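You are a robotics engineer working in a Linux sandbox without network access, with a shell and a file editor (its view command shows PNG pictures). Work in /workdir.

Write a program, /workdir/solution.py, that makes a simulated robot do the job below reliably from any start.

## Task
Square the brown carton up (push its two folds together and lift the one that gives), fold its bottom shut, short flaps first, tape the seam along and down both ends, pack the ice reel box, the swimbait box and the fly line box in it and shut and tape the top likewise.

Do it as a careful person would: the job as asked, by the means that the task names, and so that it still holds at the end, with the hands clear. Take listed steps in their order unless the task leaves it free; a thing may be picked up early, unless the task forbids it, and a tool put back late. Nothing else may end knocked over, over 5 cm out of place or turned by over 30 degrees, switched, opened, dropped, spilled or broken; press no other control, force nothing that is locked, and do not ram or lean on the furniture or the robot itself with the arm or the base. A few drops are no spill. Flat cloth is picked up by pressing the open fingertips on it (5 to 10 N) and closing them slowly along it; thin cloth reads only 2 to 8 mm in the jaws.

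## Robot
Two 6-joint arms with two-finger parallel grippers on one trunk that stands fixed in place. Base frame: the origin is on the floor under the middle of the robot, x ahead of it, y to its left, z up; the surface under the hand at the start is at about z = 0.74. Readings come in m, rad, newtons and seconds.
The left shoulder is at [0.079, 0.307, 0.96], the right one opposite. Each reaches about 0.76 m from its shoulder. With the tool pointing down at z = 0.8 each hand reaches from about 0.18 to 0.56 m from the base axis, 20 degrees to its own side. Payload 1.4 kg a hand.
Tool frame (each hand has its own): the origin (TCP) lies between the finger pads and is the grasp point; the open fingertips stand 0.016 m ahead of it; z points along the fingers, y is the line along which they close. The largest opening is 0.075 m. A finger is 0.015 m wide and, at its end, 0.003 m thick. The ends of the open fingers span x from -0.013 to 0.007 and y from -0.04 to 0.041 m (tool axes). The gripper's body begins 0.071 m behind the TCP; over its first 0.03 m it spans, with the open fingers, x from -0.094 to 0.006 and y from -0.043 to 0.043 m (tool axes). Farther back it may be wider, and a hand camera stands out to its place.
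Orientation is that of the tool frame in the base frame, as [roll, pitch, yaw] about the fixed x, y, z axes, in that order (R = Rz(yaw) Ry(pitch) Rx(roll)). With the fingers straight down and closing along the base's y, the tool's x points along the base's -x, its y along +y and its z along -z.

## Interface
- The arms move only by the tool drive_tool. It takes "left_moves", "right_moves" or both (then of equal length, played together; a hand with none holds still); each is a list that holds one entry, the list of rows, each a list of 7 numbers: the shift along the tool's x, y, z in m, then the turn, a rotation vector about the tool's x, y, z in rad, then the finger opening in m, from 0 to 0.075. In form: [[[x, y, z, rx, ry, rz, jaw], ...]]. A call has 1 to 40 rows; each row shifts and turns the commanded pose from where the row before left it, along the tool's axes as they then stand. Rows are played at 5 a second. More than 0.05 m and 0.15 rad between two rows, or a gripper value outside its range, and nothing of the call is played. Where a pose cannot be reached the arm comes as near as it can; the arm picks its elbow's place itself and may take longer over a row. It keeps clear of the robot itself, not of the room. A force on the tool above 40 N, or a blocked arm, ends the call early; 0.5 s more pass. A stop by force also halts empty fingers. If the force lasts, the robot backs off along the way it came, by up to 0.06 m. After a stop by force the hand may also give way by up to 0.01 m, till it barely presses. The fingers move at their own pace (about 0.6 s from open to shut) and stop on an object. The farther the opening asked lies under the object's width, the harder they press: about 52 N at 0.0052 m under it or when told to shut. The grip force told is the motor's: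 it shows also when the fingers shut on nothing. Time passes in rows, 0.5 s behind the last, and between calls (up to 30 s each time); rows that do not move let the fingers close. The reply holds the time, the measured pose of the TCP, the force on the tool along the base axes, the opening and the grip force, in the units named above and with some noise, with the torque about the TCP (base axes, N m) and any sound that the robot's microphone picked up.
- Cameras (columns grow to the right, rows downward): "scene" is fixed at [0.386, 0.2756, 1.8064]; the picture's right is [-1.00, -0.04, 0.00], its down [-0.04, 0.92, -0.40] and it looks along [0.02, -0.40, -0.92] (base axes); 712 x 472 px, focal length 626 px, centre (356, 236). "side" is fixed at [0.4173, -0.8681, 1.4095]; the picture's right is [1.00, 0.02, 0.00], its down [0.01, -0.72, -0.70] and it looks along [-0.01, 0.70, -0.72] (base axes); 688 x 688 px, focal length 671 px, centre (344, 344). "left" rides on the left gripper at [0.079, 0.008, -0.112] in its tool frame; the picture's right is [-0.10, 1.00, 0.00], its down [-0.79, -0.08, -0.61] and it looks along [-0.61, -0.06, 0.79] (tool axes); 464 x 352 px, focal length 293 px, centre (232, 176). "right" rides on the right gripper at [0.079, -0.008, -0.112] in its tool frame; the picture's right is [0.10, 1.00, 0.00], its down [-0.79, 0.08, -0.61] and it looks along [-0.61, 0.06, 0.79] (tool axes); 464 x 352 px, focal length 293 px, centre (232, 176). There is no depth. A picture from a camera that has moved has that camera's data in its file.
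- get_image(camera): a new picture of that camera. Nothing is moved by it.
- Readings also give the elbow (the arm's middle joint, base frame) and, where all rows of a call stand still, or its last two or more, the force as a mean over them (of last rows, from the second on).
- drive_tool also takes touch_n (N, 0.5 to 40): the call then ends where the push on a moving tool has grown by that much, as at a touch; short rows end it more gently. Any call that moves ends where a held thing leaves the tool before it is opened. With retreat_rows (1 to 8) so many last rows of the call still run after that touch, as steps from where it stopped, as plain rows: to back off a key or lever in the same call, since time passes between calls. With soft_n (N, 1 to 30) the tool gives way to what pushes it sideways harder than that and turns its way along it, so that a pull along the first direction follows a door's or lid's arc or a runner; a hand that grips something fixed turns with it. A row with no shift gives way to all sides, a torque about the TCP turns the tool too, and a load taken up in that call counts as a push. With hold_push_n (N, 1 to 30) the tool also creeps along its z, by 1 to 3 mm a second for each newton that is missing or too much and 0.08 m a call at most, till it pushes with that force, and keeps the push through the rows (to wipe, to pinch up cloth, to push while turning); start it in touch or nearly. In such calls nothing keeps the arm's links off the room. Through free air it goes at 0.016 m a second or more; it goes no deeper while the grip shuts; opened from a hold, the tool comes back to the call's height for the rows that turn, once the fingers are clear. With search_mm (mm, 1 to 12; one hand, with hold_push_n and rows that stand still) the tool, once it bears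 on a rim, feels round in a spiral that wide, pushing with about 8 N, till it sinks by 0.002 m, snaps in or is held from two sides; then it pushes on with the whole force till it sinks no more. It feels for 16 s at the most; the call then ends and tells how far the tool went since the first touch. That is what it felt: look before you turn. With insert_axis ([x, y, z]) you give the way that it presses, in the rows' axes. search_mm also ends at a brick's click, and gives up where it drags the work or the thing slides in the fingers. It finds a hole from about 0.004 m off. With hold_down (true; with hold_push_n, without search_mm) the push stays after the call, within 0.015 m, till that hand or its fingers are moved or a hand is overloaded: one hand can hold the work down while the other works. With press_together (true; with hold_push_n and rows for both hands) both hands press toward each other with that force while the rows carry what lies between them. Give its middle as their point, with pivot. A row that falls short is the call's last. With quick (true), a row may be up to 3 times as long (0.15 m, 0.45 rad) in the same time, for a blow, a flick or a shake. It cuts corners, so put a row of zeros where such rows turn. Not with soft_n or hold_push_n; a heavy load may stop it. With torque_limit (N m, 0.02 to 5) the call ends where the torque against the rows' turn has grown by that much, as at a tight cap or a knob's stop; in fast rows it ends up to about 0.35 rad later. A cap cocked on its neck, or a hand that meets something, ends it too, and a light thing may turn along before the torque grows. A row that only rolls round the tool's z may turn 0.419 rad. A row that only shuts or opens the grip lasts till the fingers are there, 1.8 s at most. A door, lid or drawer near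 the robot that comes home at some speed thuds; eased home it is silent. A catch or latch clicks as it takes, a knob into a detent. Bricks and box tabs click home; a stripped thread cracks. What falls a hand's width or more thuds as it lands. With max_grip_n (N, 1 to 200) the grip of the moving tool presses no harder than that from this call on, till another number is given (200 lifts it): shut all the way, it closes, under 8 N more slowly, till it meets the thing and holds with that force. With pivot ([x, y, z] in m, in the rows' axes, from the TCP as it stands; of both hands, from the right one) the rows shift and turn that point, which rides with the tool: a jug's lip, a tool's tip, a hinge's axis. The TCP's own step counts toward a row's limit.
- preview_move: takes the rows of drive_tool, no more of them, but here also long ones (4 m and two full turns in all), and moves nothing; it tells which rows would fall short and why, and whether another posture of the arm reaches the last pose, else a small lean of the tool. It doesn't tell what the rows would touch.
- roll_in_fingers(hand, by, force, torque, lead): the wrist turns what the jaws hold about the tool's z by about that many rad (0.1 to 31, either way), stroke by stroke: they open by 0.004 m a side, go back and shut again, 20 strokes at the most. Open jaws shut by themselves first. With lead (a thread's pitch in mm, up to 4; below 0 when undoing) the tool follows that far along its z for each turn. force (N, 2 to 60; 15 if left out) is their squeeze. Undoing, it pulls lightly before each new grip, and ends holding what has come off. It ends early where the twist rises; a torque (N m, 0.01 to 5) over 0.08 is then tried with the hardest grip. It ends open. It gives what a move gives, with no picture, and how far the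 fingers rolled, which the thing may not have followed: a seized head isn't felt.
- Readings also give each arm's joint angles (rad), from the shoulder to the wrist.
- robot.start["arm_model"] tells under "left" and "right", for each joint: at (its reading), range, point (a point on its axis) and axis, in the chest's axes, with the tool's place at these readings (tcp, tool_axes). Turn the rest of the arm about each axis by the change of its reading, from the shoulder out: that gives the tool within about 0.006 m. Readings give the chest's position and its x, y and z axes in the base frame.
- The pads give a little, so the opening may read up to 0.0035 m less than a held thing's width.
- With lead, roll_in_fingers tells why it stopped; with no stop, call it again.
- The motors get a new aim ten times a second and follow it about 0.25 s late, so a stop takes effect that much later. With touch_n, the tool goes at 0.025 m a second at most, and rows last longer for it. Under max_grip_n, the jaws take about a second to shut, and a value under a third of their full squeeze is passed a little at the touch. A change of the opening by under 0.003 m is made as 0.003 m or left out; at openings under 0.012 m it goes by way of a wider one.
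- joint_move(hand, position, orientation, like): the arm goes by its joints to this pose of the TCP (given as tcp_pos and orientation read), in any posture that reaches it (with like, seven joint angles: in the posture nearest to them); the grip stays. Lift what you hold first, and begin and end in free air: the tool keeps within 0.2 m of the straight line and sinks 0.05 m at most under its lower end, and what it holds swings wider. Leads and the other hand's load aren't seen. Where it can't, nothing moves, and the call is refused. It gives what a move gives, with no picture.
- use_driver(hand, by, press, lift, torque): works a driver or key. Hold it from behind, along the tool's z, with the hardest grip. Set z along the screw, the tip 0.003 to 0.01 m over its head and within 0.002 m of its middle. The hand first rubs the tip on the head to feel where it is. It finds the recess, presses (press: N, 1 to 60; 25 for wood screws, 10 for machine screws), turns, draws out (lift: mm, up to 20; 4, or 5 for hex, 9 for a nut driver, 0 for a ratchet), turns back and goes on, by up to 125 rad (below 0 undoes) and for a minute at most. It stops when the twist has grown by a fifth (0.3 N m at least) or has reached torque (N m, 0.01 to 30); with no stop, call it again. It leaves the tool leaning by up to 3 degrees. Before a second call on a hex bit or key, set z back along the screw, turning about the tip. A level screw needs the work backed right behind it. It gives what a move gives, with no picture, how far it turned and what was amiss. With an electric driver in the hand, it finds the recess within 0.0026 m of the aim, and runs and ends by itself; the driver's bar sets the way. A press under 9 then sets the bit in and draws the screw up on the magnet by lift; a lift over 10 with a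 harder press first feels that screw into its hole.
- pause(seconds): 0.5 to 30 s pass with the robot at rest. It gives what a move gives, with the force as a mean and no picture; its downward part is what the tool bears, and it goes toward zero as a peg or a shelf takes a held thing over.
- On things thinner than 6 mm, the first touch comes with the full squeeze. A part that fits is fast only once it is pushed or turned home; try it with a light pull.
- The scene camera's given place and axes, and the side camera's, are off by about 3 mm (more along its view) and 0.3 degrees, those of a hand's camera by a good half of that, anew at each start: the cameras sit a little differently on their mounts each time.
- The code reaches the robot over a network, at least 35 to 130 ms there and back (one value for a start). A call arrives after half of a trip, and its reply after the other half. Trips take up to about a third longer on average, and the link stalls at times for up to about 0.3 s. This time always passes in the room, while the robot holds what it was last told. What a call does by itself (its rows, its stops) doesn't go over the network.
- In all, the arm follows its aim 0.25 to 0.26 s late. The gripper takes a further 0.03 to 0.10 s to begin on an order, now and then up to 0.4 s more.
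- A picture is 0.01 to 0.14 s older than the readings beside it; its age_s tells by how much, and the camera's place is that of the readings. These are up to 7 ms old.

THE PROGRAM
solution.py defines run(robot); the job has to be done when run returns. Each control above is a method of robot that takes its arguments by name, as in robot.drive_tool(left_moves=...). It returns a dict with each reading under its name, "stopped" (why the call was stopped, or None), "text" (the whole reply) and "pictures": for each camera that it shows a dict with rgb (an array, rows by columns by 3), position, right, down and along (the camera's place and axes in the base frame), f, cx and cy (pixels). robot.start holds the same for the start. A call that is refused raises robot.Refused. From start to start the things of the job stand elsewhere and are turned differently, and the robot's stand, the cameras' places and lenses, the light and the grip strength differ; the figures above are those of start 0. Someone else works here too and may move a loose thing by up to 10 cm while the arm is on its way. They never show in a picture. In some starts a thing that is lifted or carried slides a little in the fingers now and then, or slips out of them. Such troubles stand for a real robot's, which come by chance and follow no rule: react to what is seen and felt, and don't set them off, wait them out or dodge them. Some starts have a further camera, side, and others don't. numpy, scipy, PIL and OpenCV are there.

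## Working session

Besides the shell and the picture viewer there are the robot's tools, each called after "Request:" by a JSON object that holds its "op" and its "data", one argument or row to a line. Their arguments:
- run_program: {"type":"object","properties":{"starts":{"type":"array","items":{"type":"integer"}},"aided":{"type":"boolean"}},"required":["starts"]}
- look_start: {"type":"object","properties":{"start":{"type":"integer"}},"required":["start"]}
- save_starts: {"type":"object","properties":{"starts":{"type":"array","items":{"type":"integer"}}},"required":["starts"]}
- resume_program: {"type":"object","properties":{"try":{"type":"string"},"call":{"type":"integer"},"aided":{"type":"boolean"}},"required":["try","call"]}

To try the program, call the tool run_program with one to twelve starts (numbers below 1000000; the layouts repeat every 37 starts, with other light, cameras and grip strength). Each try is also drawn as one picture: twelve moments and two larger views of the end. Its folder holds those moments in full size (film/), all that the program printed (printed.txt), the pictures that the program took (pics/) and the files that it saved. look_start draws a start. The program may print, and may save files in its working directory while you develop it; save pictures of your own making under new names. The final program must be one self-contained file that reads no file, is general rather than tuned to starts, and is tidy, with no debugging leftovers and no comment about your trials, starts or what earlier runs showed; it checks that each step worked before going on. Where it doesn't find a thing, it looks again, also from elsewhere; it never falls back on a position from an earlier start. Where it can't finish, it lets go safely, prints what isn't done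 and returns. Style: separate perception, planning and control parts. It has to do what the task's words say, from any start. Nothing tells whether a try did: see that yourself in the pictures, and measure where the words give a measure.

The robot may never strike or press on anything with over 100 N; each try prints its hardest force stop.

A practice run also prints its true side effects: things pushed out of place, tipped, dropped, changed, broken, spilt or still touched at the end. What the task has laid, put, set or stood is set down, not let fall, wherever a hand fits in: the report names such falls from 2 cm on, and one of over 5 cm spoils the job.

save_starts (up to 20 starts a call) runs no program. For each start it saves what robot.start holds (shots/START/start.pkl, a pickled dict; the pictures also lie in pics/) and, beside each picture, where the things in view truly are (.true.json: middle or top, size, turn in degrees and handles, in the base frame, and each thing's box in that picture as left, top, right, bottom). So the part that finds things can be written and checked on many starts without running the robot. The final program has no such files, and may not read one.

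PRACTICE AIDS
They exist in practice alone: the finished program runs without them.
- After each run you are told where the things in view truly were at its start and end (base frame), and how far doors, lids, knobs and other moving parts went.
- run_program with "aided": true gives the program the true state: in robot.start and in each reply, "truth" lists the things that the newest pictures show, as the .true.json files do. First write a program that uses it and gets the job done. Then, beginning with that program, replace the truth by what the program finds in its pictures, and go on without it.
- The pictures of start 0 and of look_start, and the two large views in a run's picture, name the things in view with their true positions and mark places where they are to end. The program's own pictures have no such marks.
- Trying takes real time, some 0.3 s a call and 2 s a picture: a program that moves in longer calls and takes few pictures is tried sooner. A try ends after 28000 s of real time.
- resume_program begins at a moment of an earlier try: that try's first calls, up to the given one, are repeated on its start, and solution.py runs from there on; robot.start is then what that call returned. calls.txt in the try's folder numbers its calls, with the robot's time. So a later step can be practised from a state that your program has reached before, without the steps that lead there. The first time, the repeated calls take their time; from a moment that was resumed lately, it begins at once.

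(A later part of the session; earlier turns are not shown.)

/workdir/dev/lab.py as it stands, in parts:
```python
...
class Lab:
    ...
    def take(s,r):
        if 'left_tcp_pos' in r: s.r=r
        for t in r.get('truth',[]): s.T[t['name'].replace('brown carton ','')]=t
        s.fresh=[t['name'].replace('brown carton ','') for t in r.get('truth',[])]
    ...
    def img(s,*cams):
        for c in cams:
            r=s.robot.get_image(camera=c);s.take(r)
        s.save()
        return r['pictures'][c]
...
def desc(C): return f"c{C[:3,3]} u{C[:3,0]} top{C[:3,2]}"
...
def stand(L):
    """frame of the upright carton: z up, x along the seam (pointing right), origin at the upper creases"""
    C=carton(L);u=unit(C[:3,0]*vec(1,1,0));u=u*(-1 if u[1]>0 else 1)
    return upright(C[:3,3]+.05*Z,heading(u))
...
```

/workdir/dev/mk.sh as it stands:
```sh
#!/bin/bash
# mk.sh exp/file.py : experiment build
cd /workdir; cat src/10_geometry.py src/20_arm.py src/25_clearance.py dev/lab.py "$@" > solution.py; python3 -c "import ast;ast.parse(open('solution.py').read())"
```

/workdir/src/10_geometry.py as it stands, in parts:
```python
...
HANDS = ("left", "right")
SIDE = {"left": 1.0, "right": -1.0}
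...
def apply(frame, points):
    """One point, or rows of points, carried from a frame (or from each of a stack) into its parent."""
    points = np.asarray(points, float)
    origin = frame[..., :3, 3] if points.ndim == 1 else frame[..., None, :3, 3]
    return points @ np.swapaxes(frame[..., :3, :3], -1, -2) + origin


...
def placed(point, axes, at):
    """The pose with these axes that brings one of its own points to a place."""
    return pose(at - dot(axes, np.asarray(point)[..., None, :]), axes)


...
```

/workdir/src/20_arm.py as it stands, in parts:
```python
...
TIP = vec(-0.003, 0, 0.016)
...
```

View /workdir/v/a.jpg

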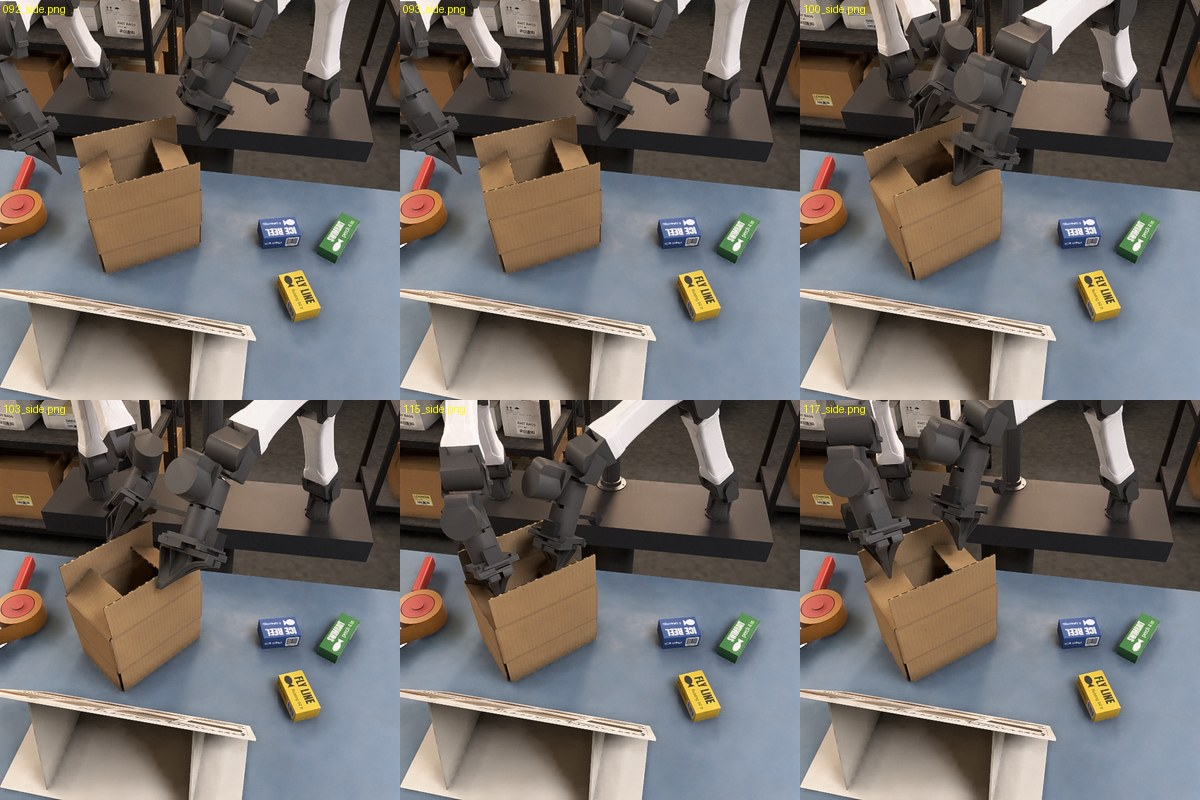

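```bash
cd /workdir
cat > exp/f4.py <<'EOF'
def run(robot):
    L=Lab(robot);L.img('side');S=stand(L);print(desc(S),L.T['carton leaflet'] if 'carton leaflet' in L.T else '')
    R={h:L.cmd[h][:3,:3] for h in HANDS}
    P=lambda h,x,z:placed(TIP,R[h],apply(S,(-SIDE[h]*x,0,z)))
    def go(x,z,tag,wait=0):
        L.go(**{h:P(h,x,z) for h in HANDS},v=.06,still=2)
        if wait:L.take(robot.pause(seconds=wait))
        print(tag,L.r['left_contact_force'],L.r['right_contact_force'],*[L.T[k+' bottom flap']['now'] for k in('left','right')])
    go(.055,.05,'above');go(.055,-.035,'d35');go(.055,-.035,'hold',20);go(.055,.0,'flat');go(.055,.05,'up');go(.055,.05,'wait',10)
    go(.055,-.035,'d35');go(.058,-.055,'d55');go(.066,-.065,'d65');L.img('side');go(.075,-.065,'d65x');go(.055,-.02,'d20');go(.055,.05,'up');go(.055,.05,'wait',10);L.img('side')
EOF
dev/mk.sh exp/f4.py;python3 dev/dry.py 022 | cut -c1-150 | grep -v '^c\[' | grep -v '0, 0, 0'; tail -1 runs/022*/calls.txt
```

```text
state 162.2 16
  spacing None 0.019
  spacing None 0.019
  spacing None 0.019
  spacing None 0.019
  spacing None 0.019
  spacing None 0.019
  spacing None 0.019
  spacing None 0.025
  spacing None 0.019
  spacing None 0.019
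  spacing None 0.019
86 162.4 s get_image
```

Request:
{"op": "resume_program", "data": {
  "try": "022_start5",
  "call": 86,
  "aided": true
}}

```text
start 5: the program ran to its end; ended at 227 s after 19 calls; force stops 0; side effects: none; picture: runs/023_start5/film.png
truly, at the start (base frame, m): brown carton middle [0.411, -0.037, 0.742], turned -76.0 degrees; ice reel box middle [0.404, 0.22, 0.76], turned -75.0 degrees; brown carton inside top [0.367, -0.048, 0.818], turned -76.0 degrees; swimbait box middle [0.392, 0.356, 0.755], turned 152.0 degrees; fly line box middle [0.561, 0.262, 0.757], turned 23.0 degrees; brown carton left bottom flap middle [0.32, -0.024, 0.748], turned to 0.0 degrees (shut 90.0, open 0.0); brown carton front bottom flap middle [0.325, -0.059, 0.742], turned to 0.0 degrees (shut 90.0, open 0.0); brown carton left wall middle [0.402, -0.003, 0.748], turned to 2.0 degrees (shut 90.0, open 0.0); brown carton back bottom flap middle [0.362, -0.205, 0.751], turned to 0.0 degrees (shut 90.0, open 0.0); brown carton left top flap middle [0.484, 0.018, 0.748], turned to 0.0 degrees (shut 90.0, open 0.0); brown carton back wall middle [0.448, -0.183, 0.751], turned to 178.0 degrees (shut 90.0, open 0.0); brown carton right bottom flap middle [0.374, -0.238, 0.744], turned to -0.0 degrees (shut 90.0, open 0.0); brown carton front top flap middle [0.497, -0.015, 0.742], turned to 0.0 degrees (shut 90.0, open 0.0); brown carton right wall middle [0.456, -0.217, 0.744], turned to 2.0 degrees (shut 90.0, open 0.0); brown carton back top flap middle [0.534, -0.161, 0.751], turned to 0.0 degrees (shut 90.0, open 0.0); brown carton right top flap middle [0.539, -0.196, 0.744], turned to -0.0 degrees (shut 90.0, open 0.0)
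truly, at the end (base frame, m): brown carton middle [0.401, -0.145, 0.866], turned -46.0 degrees; ice reel box middle [0.404, 0.22, 0.76], turned -75.0 degrees; swimbait box middle [0.392, 0.356, 0.755], turned 152.0 degrees; fly line box middle [0.561, 0.262, 0.757], turned 23.0 degrees; brown carton left bottom flap middle [0.405, -0.04, 0.92], turned to 80.1 degrees (shut 90.0, open 0.0); brown carton right bottom flap middle [0.51, -0.145, 0.921], turned to 77.9 degrees (shut 90.0, open 0.0); brown carton front bottom flap middle [0.403, -0.143, 0.955], turned to 4.0 degrees (shut 90.0, open 0.0); brown carton back bottom flap middle [0.513, -0.04, 0.955], turned to 1.4 degrees (shut 90.0, open 0.0); brown carton left wall middle [0.379, -0.012, 0.866], turned to 88.6 degrees (shut 90.0, open 0.0); brown carton right wall middle [0.535, -0.172, 0.866], turned to 88.6 degrees (shut 90.0, open 0.0); brown carton back wall middle [0.513, -0.04, 0.866], turned to 91.4 degrees (shut 90.0, open 0.0); brown carton left top flap middle [0.38, -0.013, 0.782], turned to 1.0 degrees (shut 90.0, open 0.0); brown carton right top flap middle [0.535, -0.172, 0.782], turned to -0.0 degrees (shut 90.0, open 0.0); brown carton front top flap middle [0.401, -0.145, 0.778], turned to 0.3 degrees (shut 90.0, open 0.0); brown carton back top flap middle [0.512, -0.041, 0.778], turned to 2.0 degrees (shut 90.0, open 0.0); carton leaflet middle [0.727, -0.041, 0.873], turned -91.0 degrees
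truly, parts that move: brown carton left bottom flap turns from 90 (shut) to 0 (open) degrees: 0 at the start, 0 to 142 on the way, 80.1 at the end; brown carton front bottom flap turns from 90 (shut) to 0 (open) degrees: 0 at the start, -1.5 to 16.7 on the way, 4 at the end; brown carton left wall turns from 90 (shut) to 0 (open) degrees: 2 at the start, 2 to 89.9 on the way, 88.6 at the end; brown carton back bottom flap turns from 90 (shut) to 0 (open) degrees: 0 at the start, -1.5 to 5 on the way, 1.4 at the end; brown carton left top flap turns from 90 (shut) to 0 (open) degrees: 0 at the start, 0 to 1 on the way, 1 at the end; brown carton back wall turns from 90 (shut) to 0 (open) degrees: 178 at the start, 90.1 to 178 on the way, 91.4 at the end; brown carton right bottom flap turns from 90 (shut) to 0 (open) degrees: -0 at the start, -0 to 134.1 on the way, 77.9 at the end; brown carton front top flap turns from 90 (shut) to 0 (open) degrees: 0 at the start, -0.5 to 1.6 on the way, 0.3 at the end
c[ 0.452 -0.096  0.916] u[ 0.677 -0.736  0.   ] top[0. 0. 1.] {'name': 'carton leaflet', 'centre': [0.727, -0.041, 0.873], 'size': [0.42, 0.193, 0.265], 'yaw': -91.0, 'tilt': 0, 'foot_top_z': [0.74, 1.005]}
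above [-1.1, 0.7, -0.3] [1.5, -0.6, 0.1] 67.5 68.0
d35 [-0.1, -1.4, 1.9] [0.3, -0.1, 2.8] 117.9 118.3
hold [0.9, -1.3, 2.4] [-0.1, -0.6, 2.4] 119.2 119.0
flat [1.0, -1.1, 0.8] [-0.9, -0.2, 0.1] 94.3 89.8
up [-0.4, 0.3, -0.5] [0.0, 0.0, -0.3] 69.9 68.9
wait [-1.0, 0.2, 0.4] [0.5, 0.4, 0.7] 69.9 68.9
d35 [-0.3, -0.5, 2.3] [0.4, -0.6, 2.0] 118.1 118.7
d55 [0.7, 0.1, 2.3] [-1.9, 1.2, 15.0] 132.7 127.5
d65 [1.5, -2.6, 2.8] [-5.5, 3.9, 16.1] 142.0 134.0
d65x [5.9, -4.9, 3.4] [-8.2, 7.7, 17.1] 137.3 134.1
d20 [0.3, 0.7, 1.2] [0.2, 0.7, 0.9] 110.8 108.8
up [-0.6, -0.1, 0.8] [0.1, -0.6, 0.0] 80.1 77.9
wait [-0.1, -0.9, -0.4] [0.7, -0.4, 0.4] 80.1 77.9
```

```bash
cd /workdir && ls -la src dev exp runs | head -100
```

```text
dev:
total 76
drwxr-xr-x  2 agent agent  4096 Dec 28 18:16 .
drwxr-xr-x 10 agent agent  4096 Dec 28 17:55 ..
-rw-r--r--  1 agent agent  1399 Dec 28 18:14 dry.py
-rw-r--r--  1 agent agent   685 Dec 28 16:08 fitarm.py
-rw-r--r--  1 agent agent  1240 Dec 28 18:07 handview.py
-rw-r--r--  1 agent agent 14989 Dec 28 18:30 lab.py
-rwxr-xr-x  1 agent agent   183 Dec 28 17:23 last.sh
-rw-r--r--  1 agent agent   487 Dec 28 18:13 layouts.py
-rwxr-xr-x  1 agent agent   214 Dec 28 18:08 mk.sh
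-rwxr-xr-x  1 agent agent   650 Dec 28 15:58 mont.py
-rw-r--r--  1 agent agent  1688 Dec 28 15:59 nose.py
-rw-r--r--  1 agent agent  1414 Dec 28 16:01 rect.py
-rw-r--r--  1 agent agent  1559 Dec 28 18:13 st1.py
-rw-r--r--  1 agent agent   852 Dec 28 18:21 st2.py
-rw-r--r--  1 agent agent   667 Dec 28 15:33 sum.py
-rw-r--r--  1 agent agent   565 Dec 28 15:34 sum2.py

exp:
total 68
drwxr-xr-x  2 agent agent 4096 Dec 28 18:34 .
drwxr-xr-x 10 agent agent 4096 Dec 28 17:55 ..
-rw-r--r--  1 agent agent 1726 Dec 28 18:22 f1.py
-rw-r--r--  1 agent agent  705 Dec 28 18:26 f2.py
-rw-r--r--  1 agent agent 1049 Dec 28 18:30 f3.py
-rw-r--r--  1 agent agent  807 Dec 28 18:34 f4.py
-rw-r--r--  1 agent agent  830 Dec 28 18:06 m1.py
-rw-r--r--  1 agent agent 1041 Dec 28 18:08 p1.py
-rw-r--r--  1 agent agent  329 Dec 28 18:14 r1.py
-rw-r--r--  1 agent agent 1280 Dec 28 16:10 sq1.py
-rw-r--r--  1 agent agent 1511 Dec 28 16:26 sq2.py
-rw-r--r--  1 agent agent 1609 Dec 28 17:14 sq3.py
-rw-r--r--  1 agent agent 1095 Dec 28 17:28 sq4.py
-rw-r--r--  1 agent agent 1143 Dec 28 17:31 sq5.py
-rw-r--r--  1 agent agent 1445 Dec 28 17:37 sq6.py
-rw-r--r--  1 agent agent 1386 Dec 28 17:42 sq7.py
-rw-r--r--  1 agent agent  931 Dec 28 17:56 sq8.py

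runs:
total 92
drwxr-xr-x 23 agent agent 4096 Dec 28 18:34 .
drwxr-xr-x 10 agent agent 4096 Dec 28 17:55 ..
drwxr-xr-x  2 agent agent 4096 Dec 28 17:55 003_start0
drwxr-xr-x  2 agent agent 4096 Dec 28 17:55 004_start11
drwxr-xr-x  2 agent agent 4096 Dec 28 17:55 005_start5
drwxr-xr-x  2 agent agent 4096 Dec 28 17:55 006_start5
drwxr-xr-x  2 agent agent 4096 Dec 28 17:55 007_start5
drwxr-xr-x  2 agent agent 4096 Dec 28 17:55 008_start5
drwxr-xr-x  2 agent agent 4096 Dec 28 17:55 009_start3
drwxr-xr-x  2 agent agent 4096 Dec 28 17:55 010_start5
drwxr-xr-x  2 agent agent 4096 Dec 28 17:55 011_start5
drwxr-xr-x  4 agent agent 4096 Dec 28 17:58 012_start5
drwxr-xr-x  4 agent agent 4096 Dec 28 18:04 013_start5
drwxr-xr-x  4 agent agent 4096 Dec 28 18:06 014_start5
drwxr-xr-x  4 agent agent 4096 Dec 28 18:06 015_start5
drwxr-xr-x  4 agent agent 4096 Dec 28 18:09 016_start0
drwxr-xr-x  4 agent agent 4096 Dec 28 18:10 017_start5
drwxr-xr-x  4 agent agent 4096 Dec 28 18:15 018_start5
drwxr-xr-x  4 agent agent 4096 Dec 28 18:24 019_start5
drwxr-xr-x  4 agent agent 4096 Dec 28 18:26 020_start5
drwxr-xr-x  4 agent agent 4096 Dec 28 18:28 021_start5
drwxr-xr-x  4 agent agent 4096 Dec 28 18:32 022_start5
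drwxr-xr-x  4 agent agent 4096 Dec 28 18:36 023_start5

src:
total 24
drwxr-xr-x  2 agent agent 4096 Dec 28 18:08 .
drwxr-xr-x 10 agent agent 4096 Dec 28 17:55 ..
-rw-r--r--  1 agent agent 3702 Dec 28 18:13 10_geometry.py
-rw-r--r--  1 agent agent 3489 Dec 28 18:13 20_arm.py
-rw-r--r--  1 agent agent 5807 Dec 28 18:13 25_clearance.py
```

```bash
cd /workdir && cat src/10_geometry.py src/20_arm.py src/25_clearance.py
```

```text
import itertools

import cv2
import numpy as np
from scipy import ndimage, optimize
from scipy.spatial.transform import Rotation

# ----------------------------------------------------------------------------------------------
# Geometry: poses are 4 x 4 matrices in the base frame (or stacks of them), lengths in m, angles in rad
# ----------------------------------------------------------------------------------------------

X, Y, Z = np.eye(3)
DEG = np.pi / 180
HANDS = ("left", "right")
SIDE = {"left": 1.0, "right": -1.0}
OTHER = {"left": "right", "right": "left"}


def vec(*values):
    return np.array(values, float)


def unit(v):
    return v / np.linalg.norm(v, axis=-1, keepdims=True)


def dot(a, b):
    return np.sum(a * b, axis=-1)


def cross(a, b):
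    return a[..., [1, 2, 0]] * b[..., [2, 0, 1]] - a[..., [2, 0, 1]] * b[..., [1, 2, 0]]


def wrap(angle, period=2 * np.pi):
    return (angle + period / 2) % period - period / 2


def swung(first, second, angle):
    """The direction that lies so far from the first toward the second, which is square to it."""
    angle = np.asarray(angle)[..., None]
    return np.cos(angle) * first + np.sin(angle) * second


def heading(direction):
    return np.arctan2(direction[..., 1], direction[..., 0])


def rot(rotvec):
    rotvec = np.asarray(rotvec, float)
    if rotvec.ndim == 1:
        return cv2.Rodrigues(rotvec)[0]
    return Rotation.from_rotvec(rotvec.reshape(-1, 3)).as_matrix().reshape(rotvec.shape + (3,))


def rotvec_of(matrix):
    return Rotation.from_matrix(matrix[:3, :3]).as_rotvec()


def pose(position=(0, 0, 0), axes=np.eye(3)):
    result = np.zeros(np.broadcast_shapes(np.shape(position)[:-1], axes.shape[:-2]) + (4, 4))
    result[..., :3, :3], result[..., :3, 3], result[..., 3, 3] = axes, position, 1
    return result


def upright(position, yaw):
    return pose(position, rot(np.asarray(yaw)[..., None] * Z))


def inverse(frame):
    axes = np.swapaxes(frame[..., :3, :3], -1, -2)
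    return pose(-dot(axes, frame[..., None, :3, 3]), axes)


def apply(frame, points):
    """One point, or rows of points, carried from a frame (or from each of a stack) into its parent."""
    points = np.asarray(points, float)
    origin = frame[..., :3, 3] if points.ndim == 1 else frame[..., None, :3, 3]
    return points @ np.swapaxes(frame[..., :3, :3], -1, -2) + origin


def shifted(frame, by):
    return pose(frame[..., :3, 3] + by, frame[..., :3, :3])


def turned(frame, rotvec, about):
    return pose(about, rot(rotvec)) @ shifted(frame, -np.asarray(about))


def between(first, second, share):
    share = np.asarray(share)[..., None]
    turn = rotvec_of(first[:3, :3].T @ second[:3, :3])
    return pose(first[:3, 3] + share * (second[:3, 3] - first[:3, 3]), first[:3, :3] @ rot(share * turn))


def gap(first, second):
    """Distance and angle between two poses."""
    cosine = (np.sum(first[..., :3, :3] * second[..., :3, :3], axis=(-1, -2)) - 1) / 2
    return np.linalg.norm(second[..., :3, 3] - first[..., :3, 3], axis=-1), np.arccos(np.clip(cosine, -1, 1))


def tool_axes(along, toward_camera):
    """Tool orientation with the fingers along one direction and the tool's x nearest to another."""
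    y = unit(cross(along, toward_camera))
    z = np.broadcast_to(unit(along), y.shape)
    return np.stack([cross(y, z), y, z], axis=-1)


def placed(point, axes, at):
    """The pose with these axes that brings one of its own points to a place."""
    return pose(at - dot(axes, np.asarray(point)[..., None, :]), axes)


def grid(*ranges):
    """All combinations of the values, as one flat array for each range."""
    return [values.ravel() for values in np.meshgrid(*ranges, indexing="ij")]


# ----------------------------------------------------------------------------------------------
# The arm's kinematics
# ----------------------------------------------------------------------------------------------

ARM_BASE = {"left": vec(0.06, 0.3, 0.96), "right": vec(0.06, -0.3, 0.96)}
SHOULDER_OFFSET, UPPER_ARM, FOREARM, FOREARM_BEND, WRIST_LINK = 0.02, 0.264, 0.2522, 0.2403, 0.074
WRIST_IN_TOOL = vec(-0.044, 0, -0.1663)
TIP = vec(-0.003, 0, 0.016)
JOINT_LOW = vec(-2.58, -1.535, 0.30, -1.535, -1.535, -2.059)
JOINT_HIGH = vec(2.58, 2.059, 3.054, 1.535, 1.535, 2.059)
JOINT_STIFFNESS = vec(320, 400, 300, 15, 15, 15)


def arm_posture(hand, tool):
    """Joint angles (yaw, shoulder, elbow, wrist pitch, wrist yaw, roll) and the arm's corner points."""
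    centre = apply(tool, WRIST_IN_TOOL)
    yaw = heading(centre - ARM_BASE[hand])
    out = swung(X, Y, yaw)
    along = tool[..., :3, 2]
    pitch = np.arctan2(dot(along, out), along[..., 2]) % (2 * np.pi)
    link, axis = swung(Z, out, pitch), swung(Z, out, pitch - np.pi / 2)
    wrist_yaw = np.arctan2(dot(cross(link, along), axis), dot(link, along))
    roll = np.arctan2(dot(tool[..., :3, 1], axis), -dot(tool[..., :3, 0], axis))
    shoulder = ARM_BASE[hand] + SHOULDER_OFFSET * out
    wrist = centre - WRIST_LINK * link
    span = wrist - shoulder
    cosine = (dot(span, span) - UPPER_ARM ** 2 - FOREARM ** 2) / (2 * UPPER_ARM * FOREARM)
    bend = np.arccos(np.clip(cosine, -1, 1))
    lift = np.arctan2(dot(span, out), span[..., 2]) - np.arctan2(FOREARM * np.sin(bend),
                                                                 UPPER_ARM + FOREARM * np.cos(bend))
    elbow = shoulder + UPPER_ARM * swung(Z, out, lift)
    bend = bend + FOREARM_BEND
    joints = [yaw, lift, bend - 2 * np.maximum(cosine - 1, 0), pitch - lift - bend, wrist_yaw, roll]
    return np.stack(joints, axis=-1), (shoulder, elbow, wrist, centre)


def reach_margin(hand, tool):
    """How far the nearest joint is from its end; below zero where the pose is out of reach."""
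    joints = arm_posture(hand, tool)[0]
    return np.minimum(joints - JOINT_LOW, JOINT_HIGH - joints).min(axis=-1)


def arm_forward(hand, joints):
    """Tool pose for these joint angles, with a point on each joint's axis and the axes."""
    yaw, lift, bend, wrist_pitch, wrist_yaw, roll = np.moveaxis(joints, -1, 0)
    out = swung(X, Y, yaw)
    across = cross(Z, out)
    pitch = lift + bend + wrist_pitch
    link, axis = swung(Z, out, pitch), swung(Z, out, pitch - np.pi / 2)
    shoulder = ARM_BASE[hand] + SHOULDER_OFFSET * out
    elbow = shoulder + UPPER_ARM * swung(Z, out, lift)
    wrist = elbow + FOREARM * swung(Z, out, lift + bend - FOREARM_BEND)
    centre = wrist + WRIST_LINK * link
    along = swung(link, cross(axis, link), wrist_yaw)
    axes = tool_axes(along, swung(-axis, cross(axis, along), roll))
    points = np.stack([shoulder - SHOULDER_OFFSET * out, shoulder, elbow, wrist, centre, centre], axis=-2)
    turns = np.stack([Z + 0 * out, across, across, across, axis, along], axis=-2)
    return placed(WRIST_IN_TOOL, axes, centre), points, turns


def pressing(hand, tool, force, point=TIP):
    """The pose to command so that the soft joints hold the tool here while its point pushes with a force."""
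    joints = arm_posture(hand, tool)[0]
    _, points, turns = arm_forward(hand, joints)
    torques = cross(turns, apply(tool, point) - points) @ force
    return arm_forward(hand, joints + torques / JOINT_STIFFNESS)[0]


# ----------------------------------------------------------------------------------------------
# Planning: clearance and free paths. Arms are sets of balls, obstacles are blocks
# ----------------------------------------------------------------------------------------------

TABLE = 0.74
OPEN = 0.075
FINGER_BALLS = np.array(
    [(x, 0.002, 0.012, 0.004) for x in (-0.009, 0.001)]
    + [(x, 0.003, -0.002, 0.005) for x in (-0.018, -0.008, 0.001)]
    + [(x, 0.005, -0.02, 0.007) for x in (-0.031, -0.016, -0.001)]
    + [(x, 0.008, -0.04, 0.009) for x in (-0.05, -0.027, -0.004)]
    + [(x, 0.011, -0.064, 0.012) for x in (-0.09, -0.062, -0.034, -0.006)])
PALM_BALLS = np.array(
    [(x, y, -0.083, 0.016) for x in (-0.082, -0.044, -0.008) for y in (-0.03, 0, 0.03)]
    + [(-0.044, 0, -0.11, 0.031), (-0.044, 0, -0.14, 0.031), (-0.085, 0, -0.11, 0.018)]
    + [(x, 0, -0.123, 0.009) for x in (0, 0.02, 0.04, 0.06)] + [(0.085, 0, -0.123, 0.018)])
LINK_RADII = vec(0.036, 0.036, 0.045, 0.04, 0.04, 0.04, 0.04, 0.05, 0.04, 0.04, 0.04)


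class Block:
    """A box-shaped obstacle."""

    def __init__(self, frame, size):
        self.frame, self.half = frame, np.asarray(size, float) / 2

    def distance(self, points):
        beyond = np.abs(apply(inverse(self.frame), points)) - self.half
        return np.linalg.norm(np.maximum(beyond, 0), axis=-1) + np.minimum(beyond.max(axis=-1), 0)

    def balls(self, pitch=0.04):
        """Balls that fill the box, for when it is carried."""
        radius = min(self.half.min(), pitch / 2)
        ticks = [np.linspace(radius - h, h - radius, int(np.ceil(2 * (h - radius) / pitch)) + 1) for h in self.half]
        points = np.column_stack(grid(*ticks))
        return np.column_stack([apply(self.frame, points), np.full(len(points), radius)])


TABLE_BLOCK = Block(pose((0.6, 0, TABLE - 0.25)), (1.0, 2.4, 0.5))
TRUNK = [Block(pose((0, 0, 0.83)), (0.32, 0.88, 0.07)), Block(pose((-0.02, 0, 1.3)), (0.09, 0.09, 1.0))]


def with_radii(points, radii):
    return np.concatenate([points, np.broadcast_to(radii[:, None], points.shape[:-1] + (1,))], axis=-1)


def moved_balls(frame, balls):
    return with_radii(apply(frame, balls[:, :3]), balls[:, 3])


def finger_balls(opening):
    one = FINGER_BALLS + (0, opening / 2, 0, 0)
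    return np.vstack([one, one * (1, -1, 1, 1)])


def body_balls(hand, tool):
    """The hand behind the fingers, the wrist and the arm."""
    joints, (shoulder, elbow, wrist, centre) = arm_posture(hand, tool)
    motor = centre + 0.035 * swung(Z, swung(X, Y, joints[..., 0]), joints[..., 1:4].sum(axis=-1) - np.pi / 2)
    links = [centre, motor] + [wrist + share * (elbow - wrist) for share in np.linspace(0, 1, 6)]
    links += [elbow + share * (shoulder - elbow) for share in (0.25, 0.5, 0.75)]
    return np.concatenate([moved_balls(tool, PALM_BALLS), with_radii(np.stack(links, axis=-2), LINK_RADII)], axis=-2)


def arm_balls(hand, tool, opening, load=None):
    balls = finger_balls(opening) if load is None else np.vstack([finger_balls(opening), load])
    return np.concatenate([moved_balls(tool, balls), body_balls(hand, tool)], axis=-2)


def clearance(balls, blocks):
    gaps = [(block.distance(balls[..., :3]) - balls[..., 3]).min(axis=-1) for block in blocks]
    return np.min(gaps, axis=0) if gaps else np.ones(balls.shape[:-2])


def spacing(first, second):
    """Smallest gap between two sets of balls."""
    a, b = first[..., :3], second[..., :3]
    squares = dot(a, a)[..., None] + dot(b, b)[..., None, :] - 2 * a @ np.swapaxes(b, -1, -2)
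    return (np.sqrt(np.abs(squares)) - first[..., 3, None] - second[..., None, :, 3]).min(axis=(-1, -2))


def joint_line(start, end, step=0.04):
    count = int(np.ceil(np.abs((end - start) * (1, 1, 1, 0.6, 0.5, 0.4)).max() / step)) + 1
    return np.linspace(start, end, count + 1)[1:]


def free_path(hand, start, goal, room, wanted=0.025, attempts=1500):
    """Tool poses along a way by the joints that keeps room(tools) over the wanted clearance, or None.

    Close to either end the way may be as tight as that end is.
    """
    ends = [np.clip(arm_posture(hand, tool)[0], JOINT_LOW + 0.02, JOINT_HIGH - 0.02) for tool in (start, goal)]
    tight = [(tool, room(tool) - 0.002) for tool in (start, goal)]

    def is_open(first, second):
        line = joint_line(first, second)
        tools = arm_forward(hand, line)[0]
        need = np.min([least + 0.15 * np.maximum(gap(tools, end)[0] - 0.01, 0) for end, least in tight], axis=0)
        ahead = dot(apply(tools, WRIST_IN_TOOL) - ARM_BASE[hand], swung(X, Y, line[:, 0]))
        return np.all(room(tools) >= np.minimum(need, wanted)) and ahead.min() > 0.08

    random = np.random.default_rng(0)
    trees = [[[end]] for end in ends]
    way = ends if is_open(*ends) else None
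    for attempt in range(attempts):
        if way is not None:
            break
        grown, other = trees[attempt % 2], trees[1 - attempt % 2]
        branch = grown[random.integers(len(grown))]
        step = random.normal(size=6) * (0.5, 0.5, 0.5, 1, 1, 1) - (0, 0.3, 0.2, 0, 0, 0)
        joints = np.clip(branch[-1] + step * random.choice([0.1, 0.3, 0.6]), JOINT_LOW + 0.08, JOINT_HIGH - 0.08)
        if is_open(branch[-1], joints):
            grown.append(branch + [joints])
            for twig in sorted(other, key=lambda b: np.linalg.norm(b[-1] - joints))[:2]:
                if way is None and is_open(joints, twig[-1]):
                    way = (grown[-1] + twig[::-1])[::1 - 2 * (attempt % 2)]
    if way is None:
        return None
    path, at = [], 0
    while at < len(way) - 1:
        to = next(k for k in range(len(way) - 1, at, -1) if k == at + 1 or is_open(way[at], way[k]))
        path += list(arm_forward(hand, joint_line(way[at], way[to]))[0])
        at = to
    return path + [goal]
```

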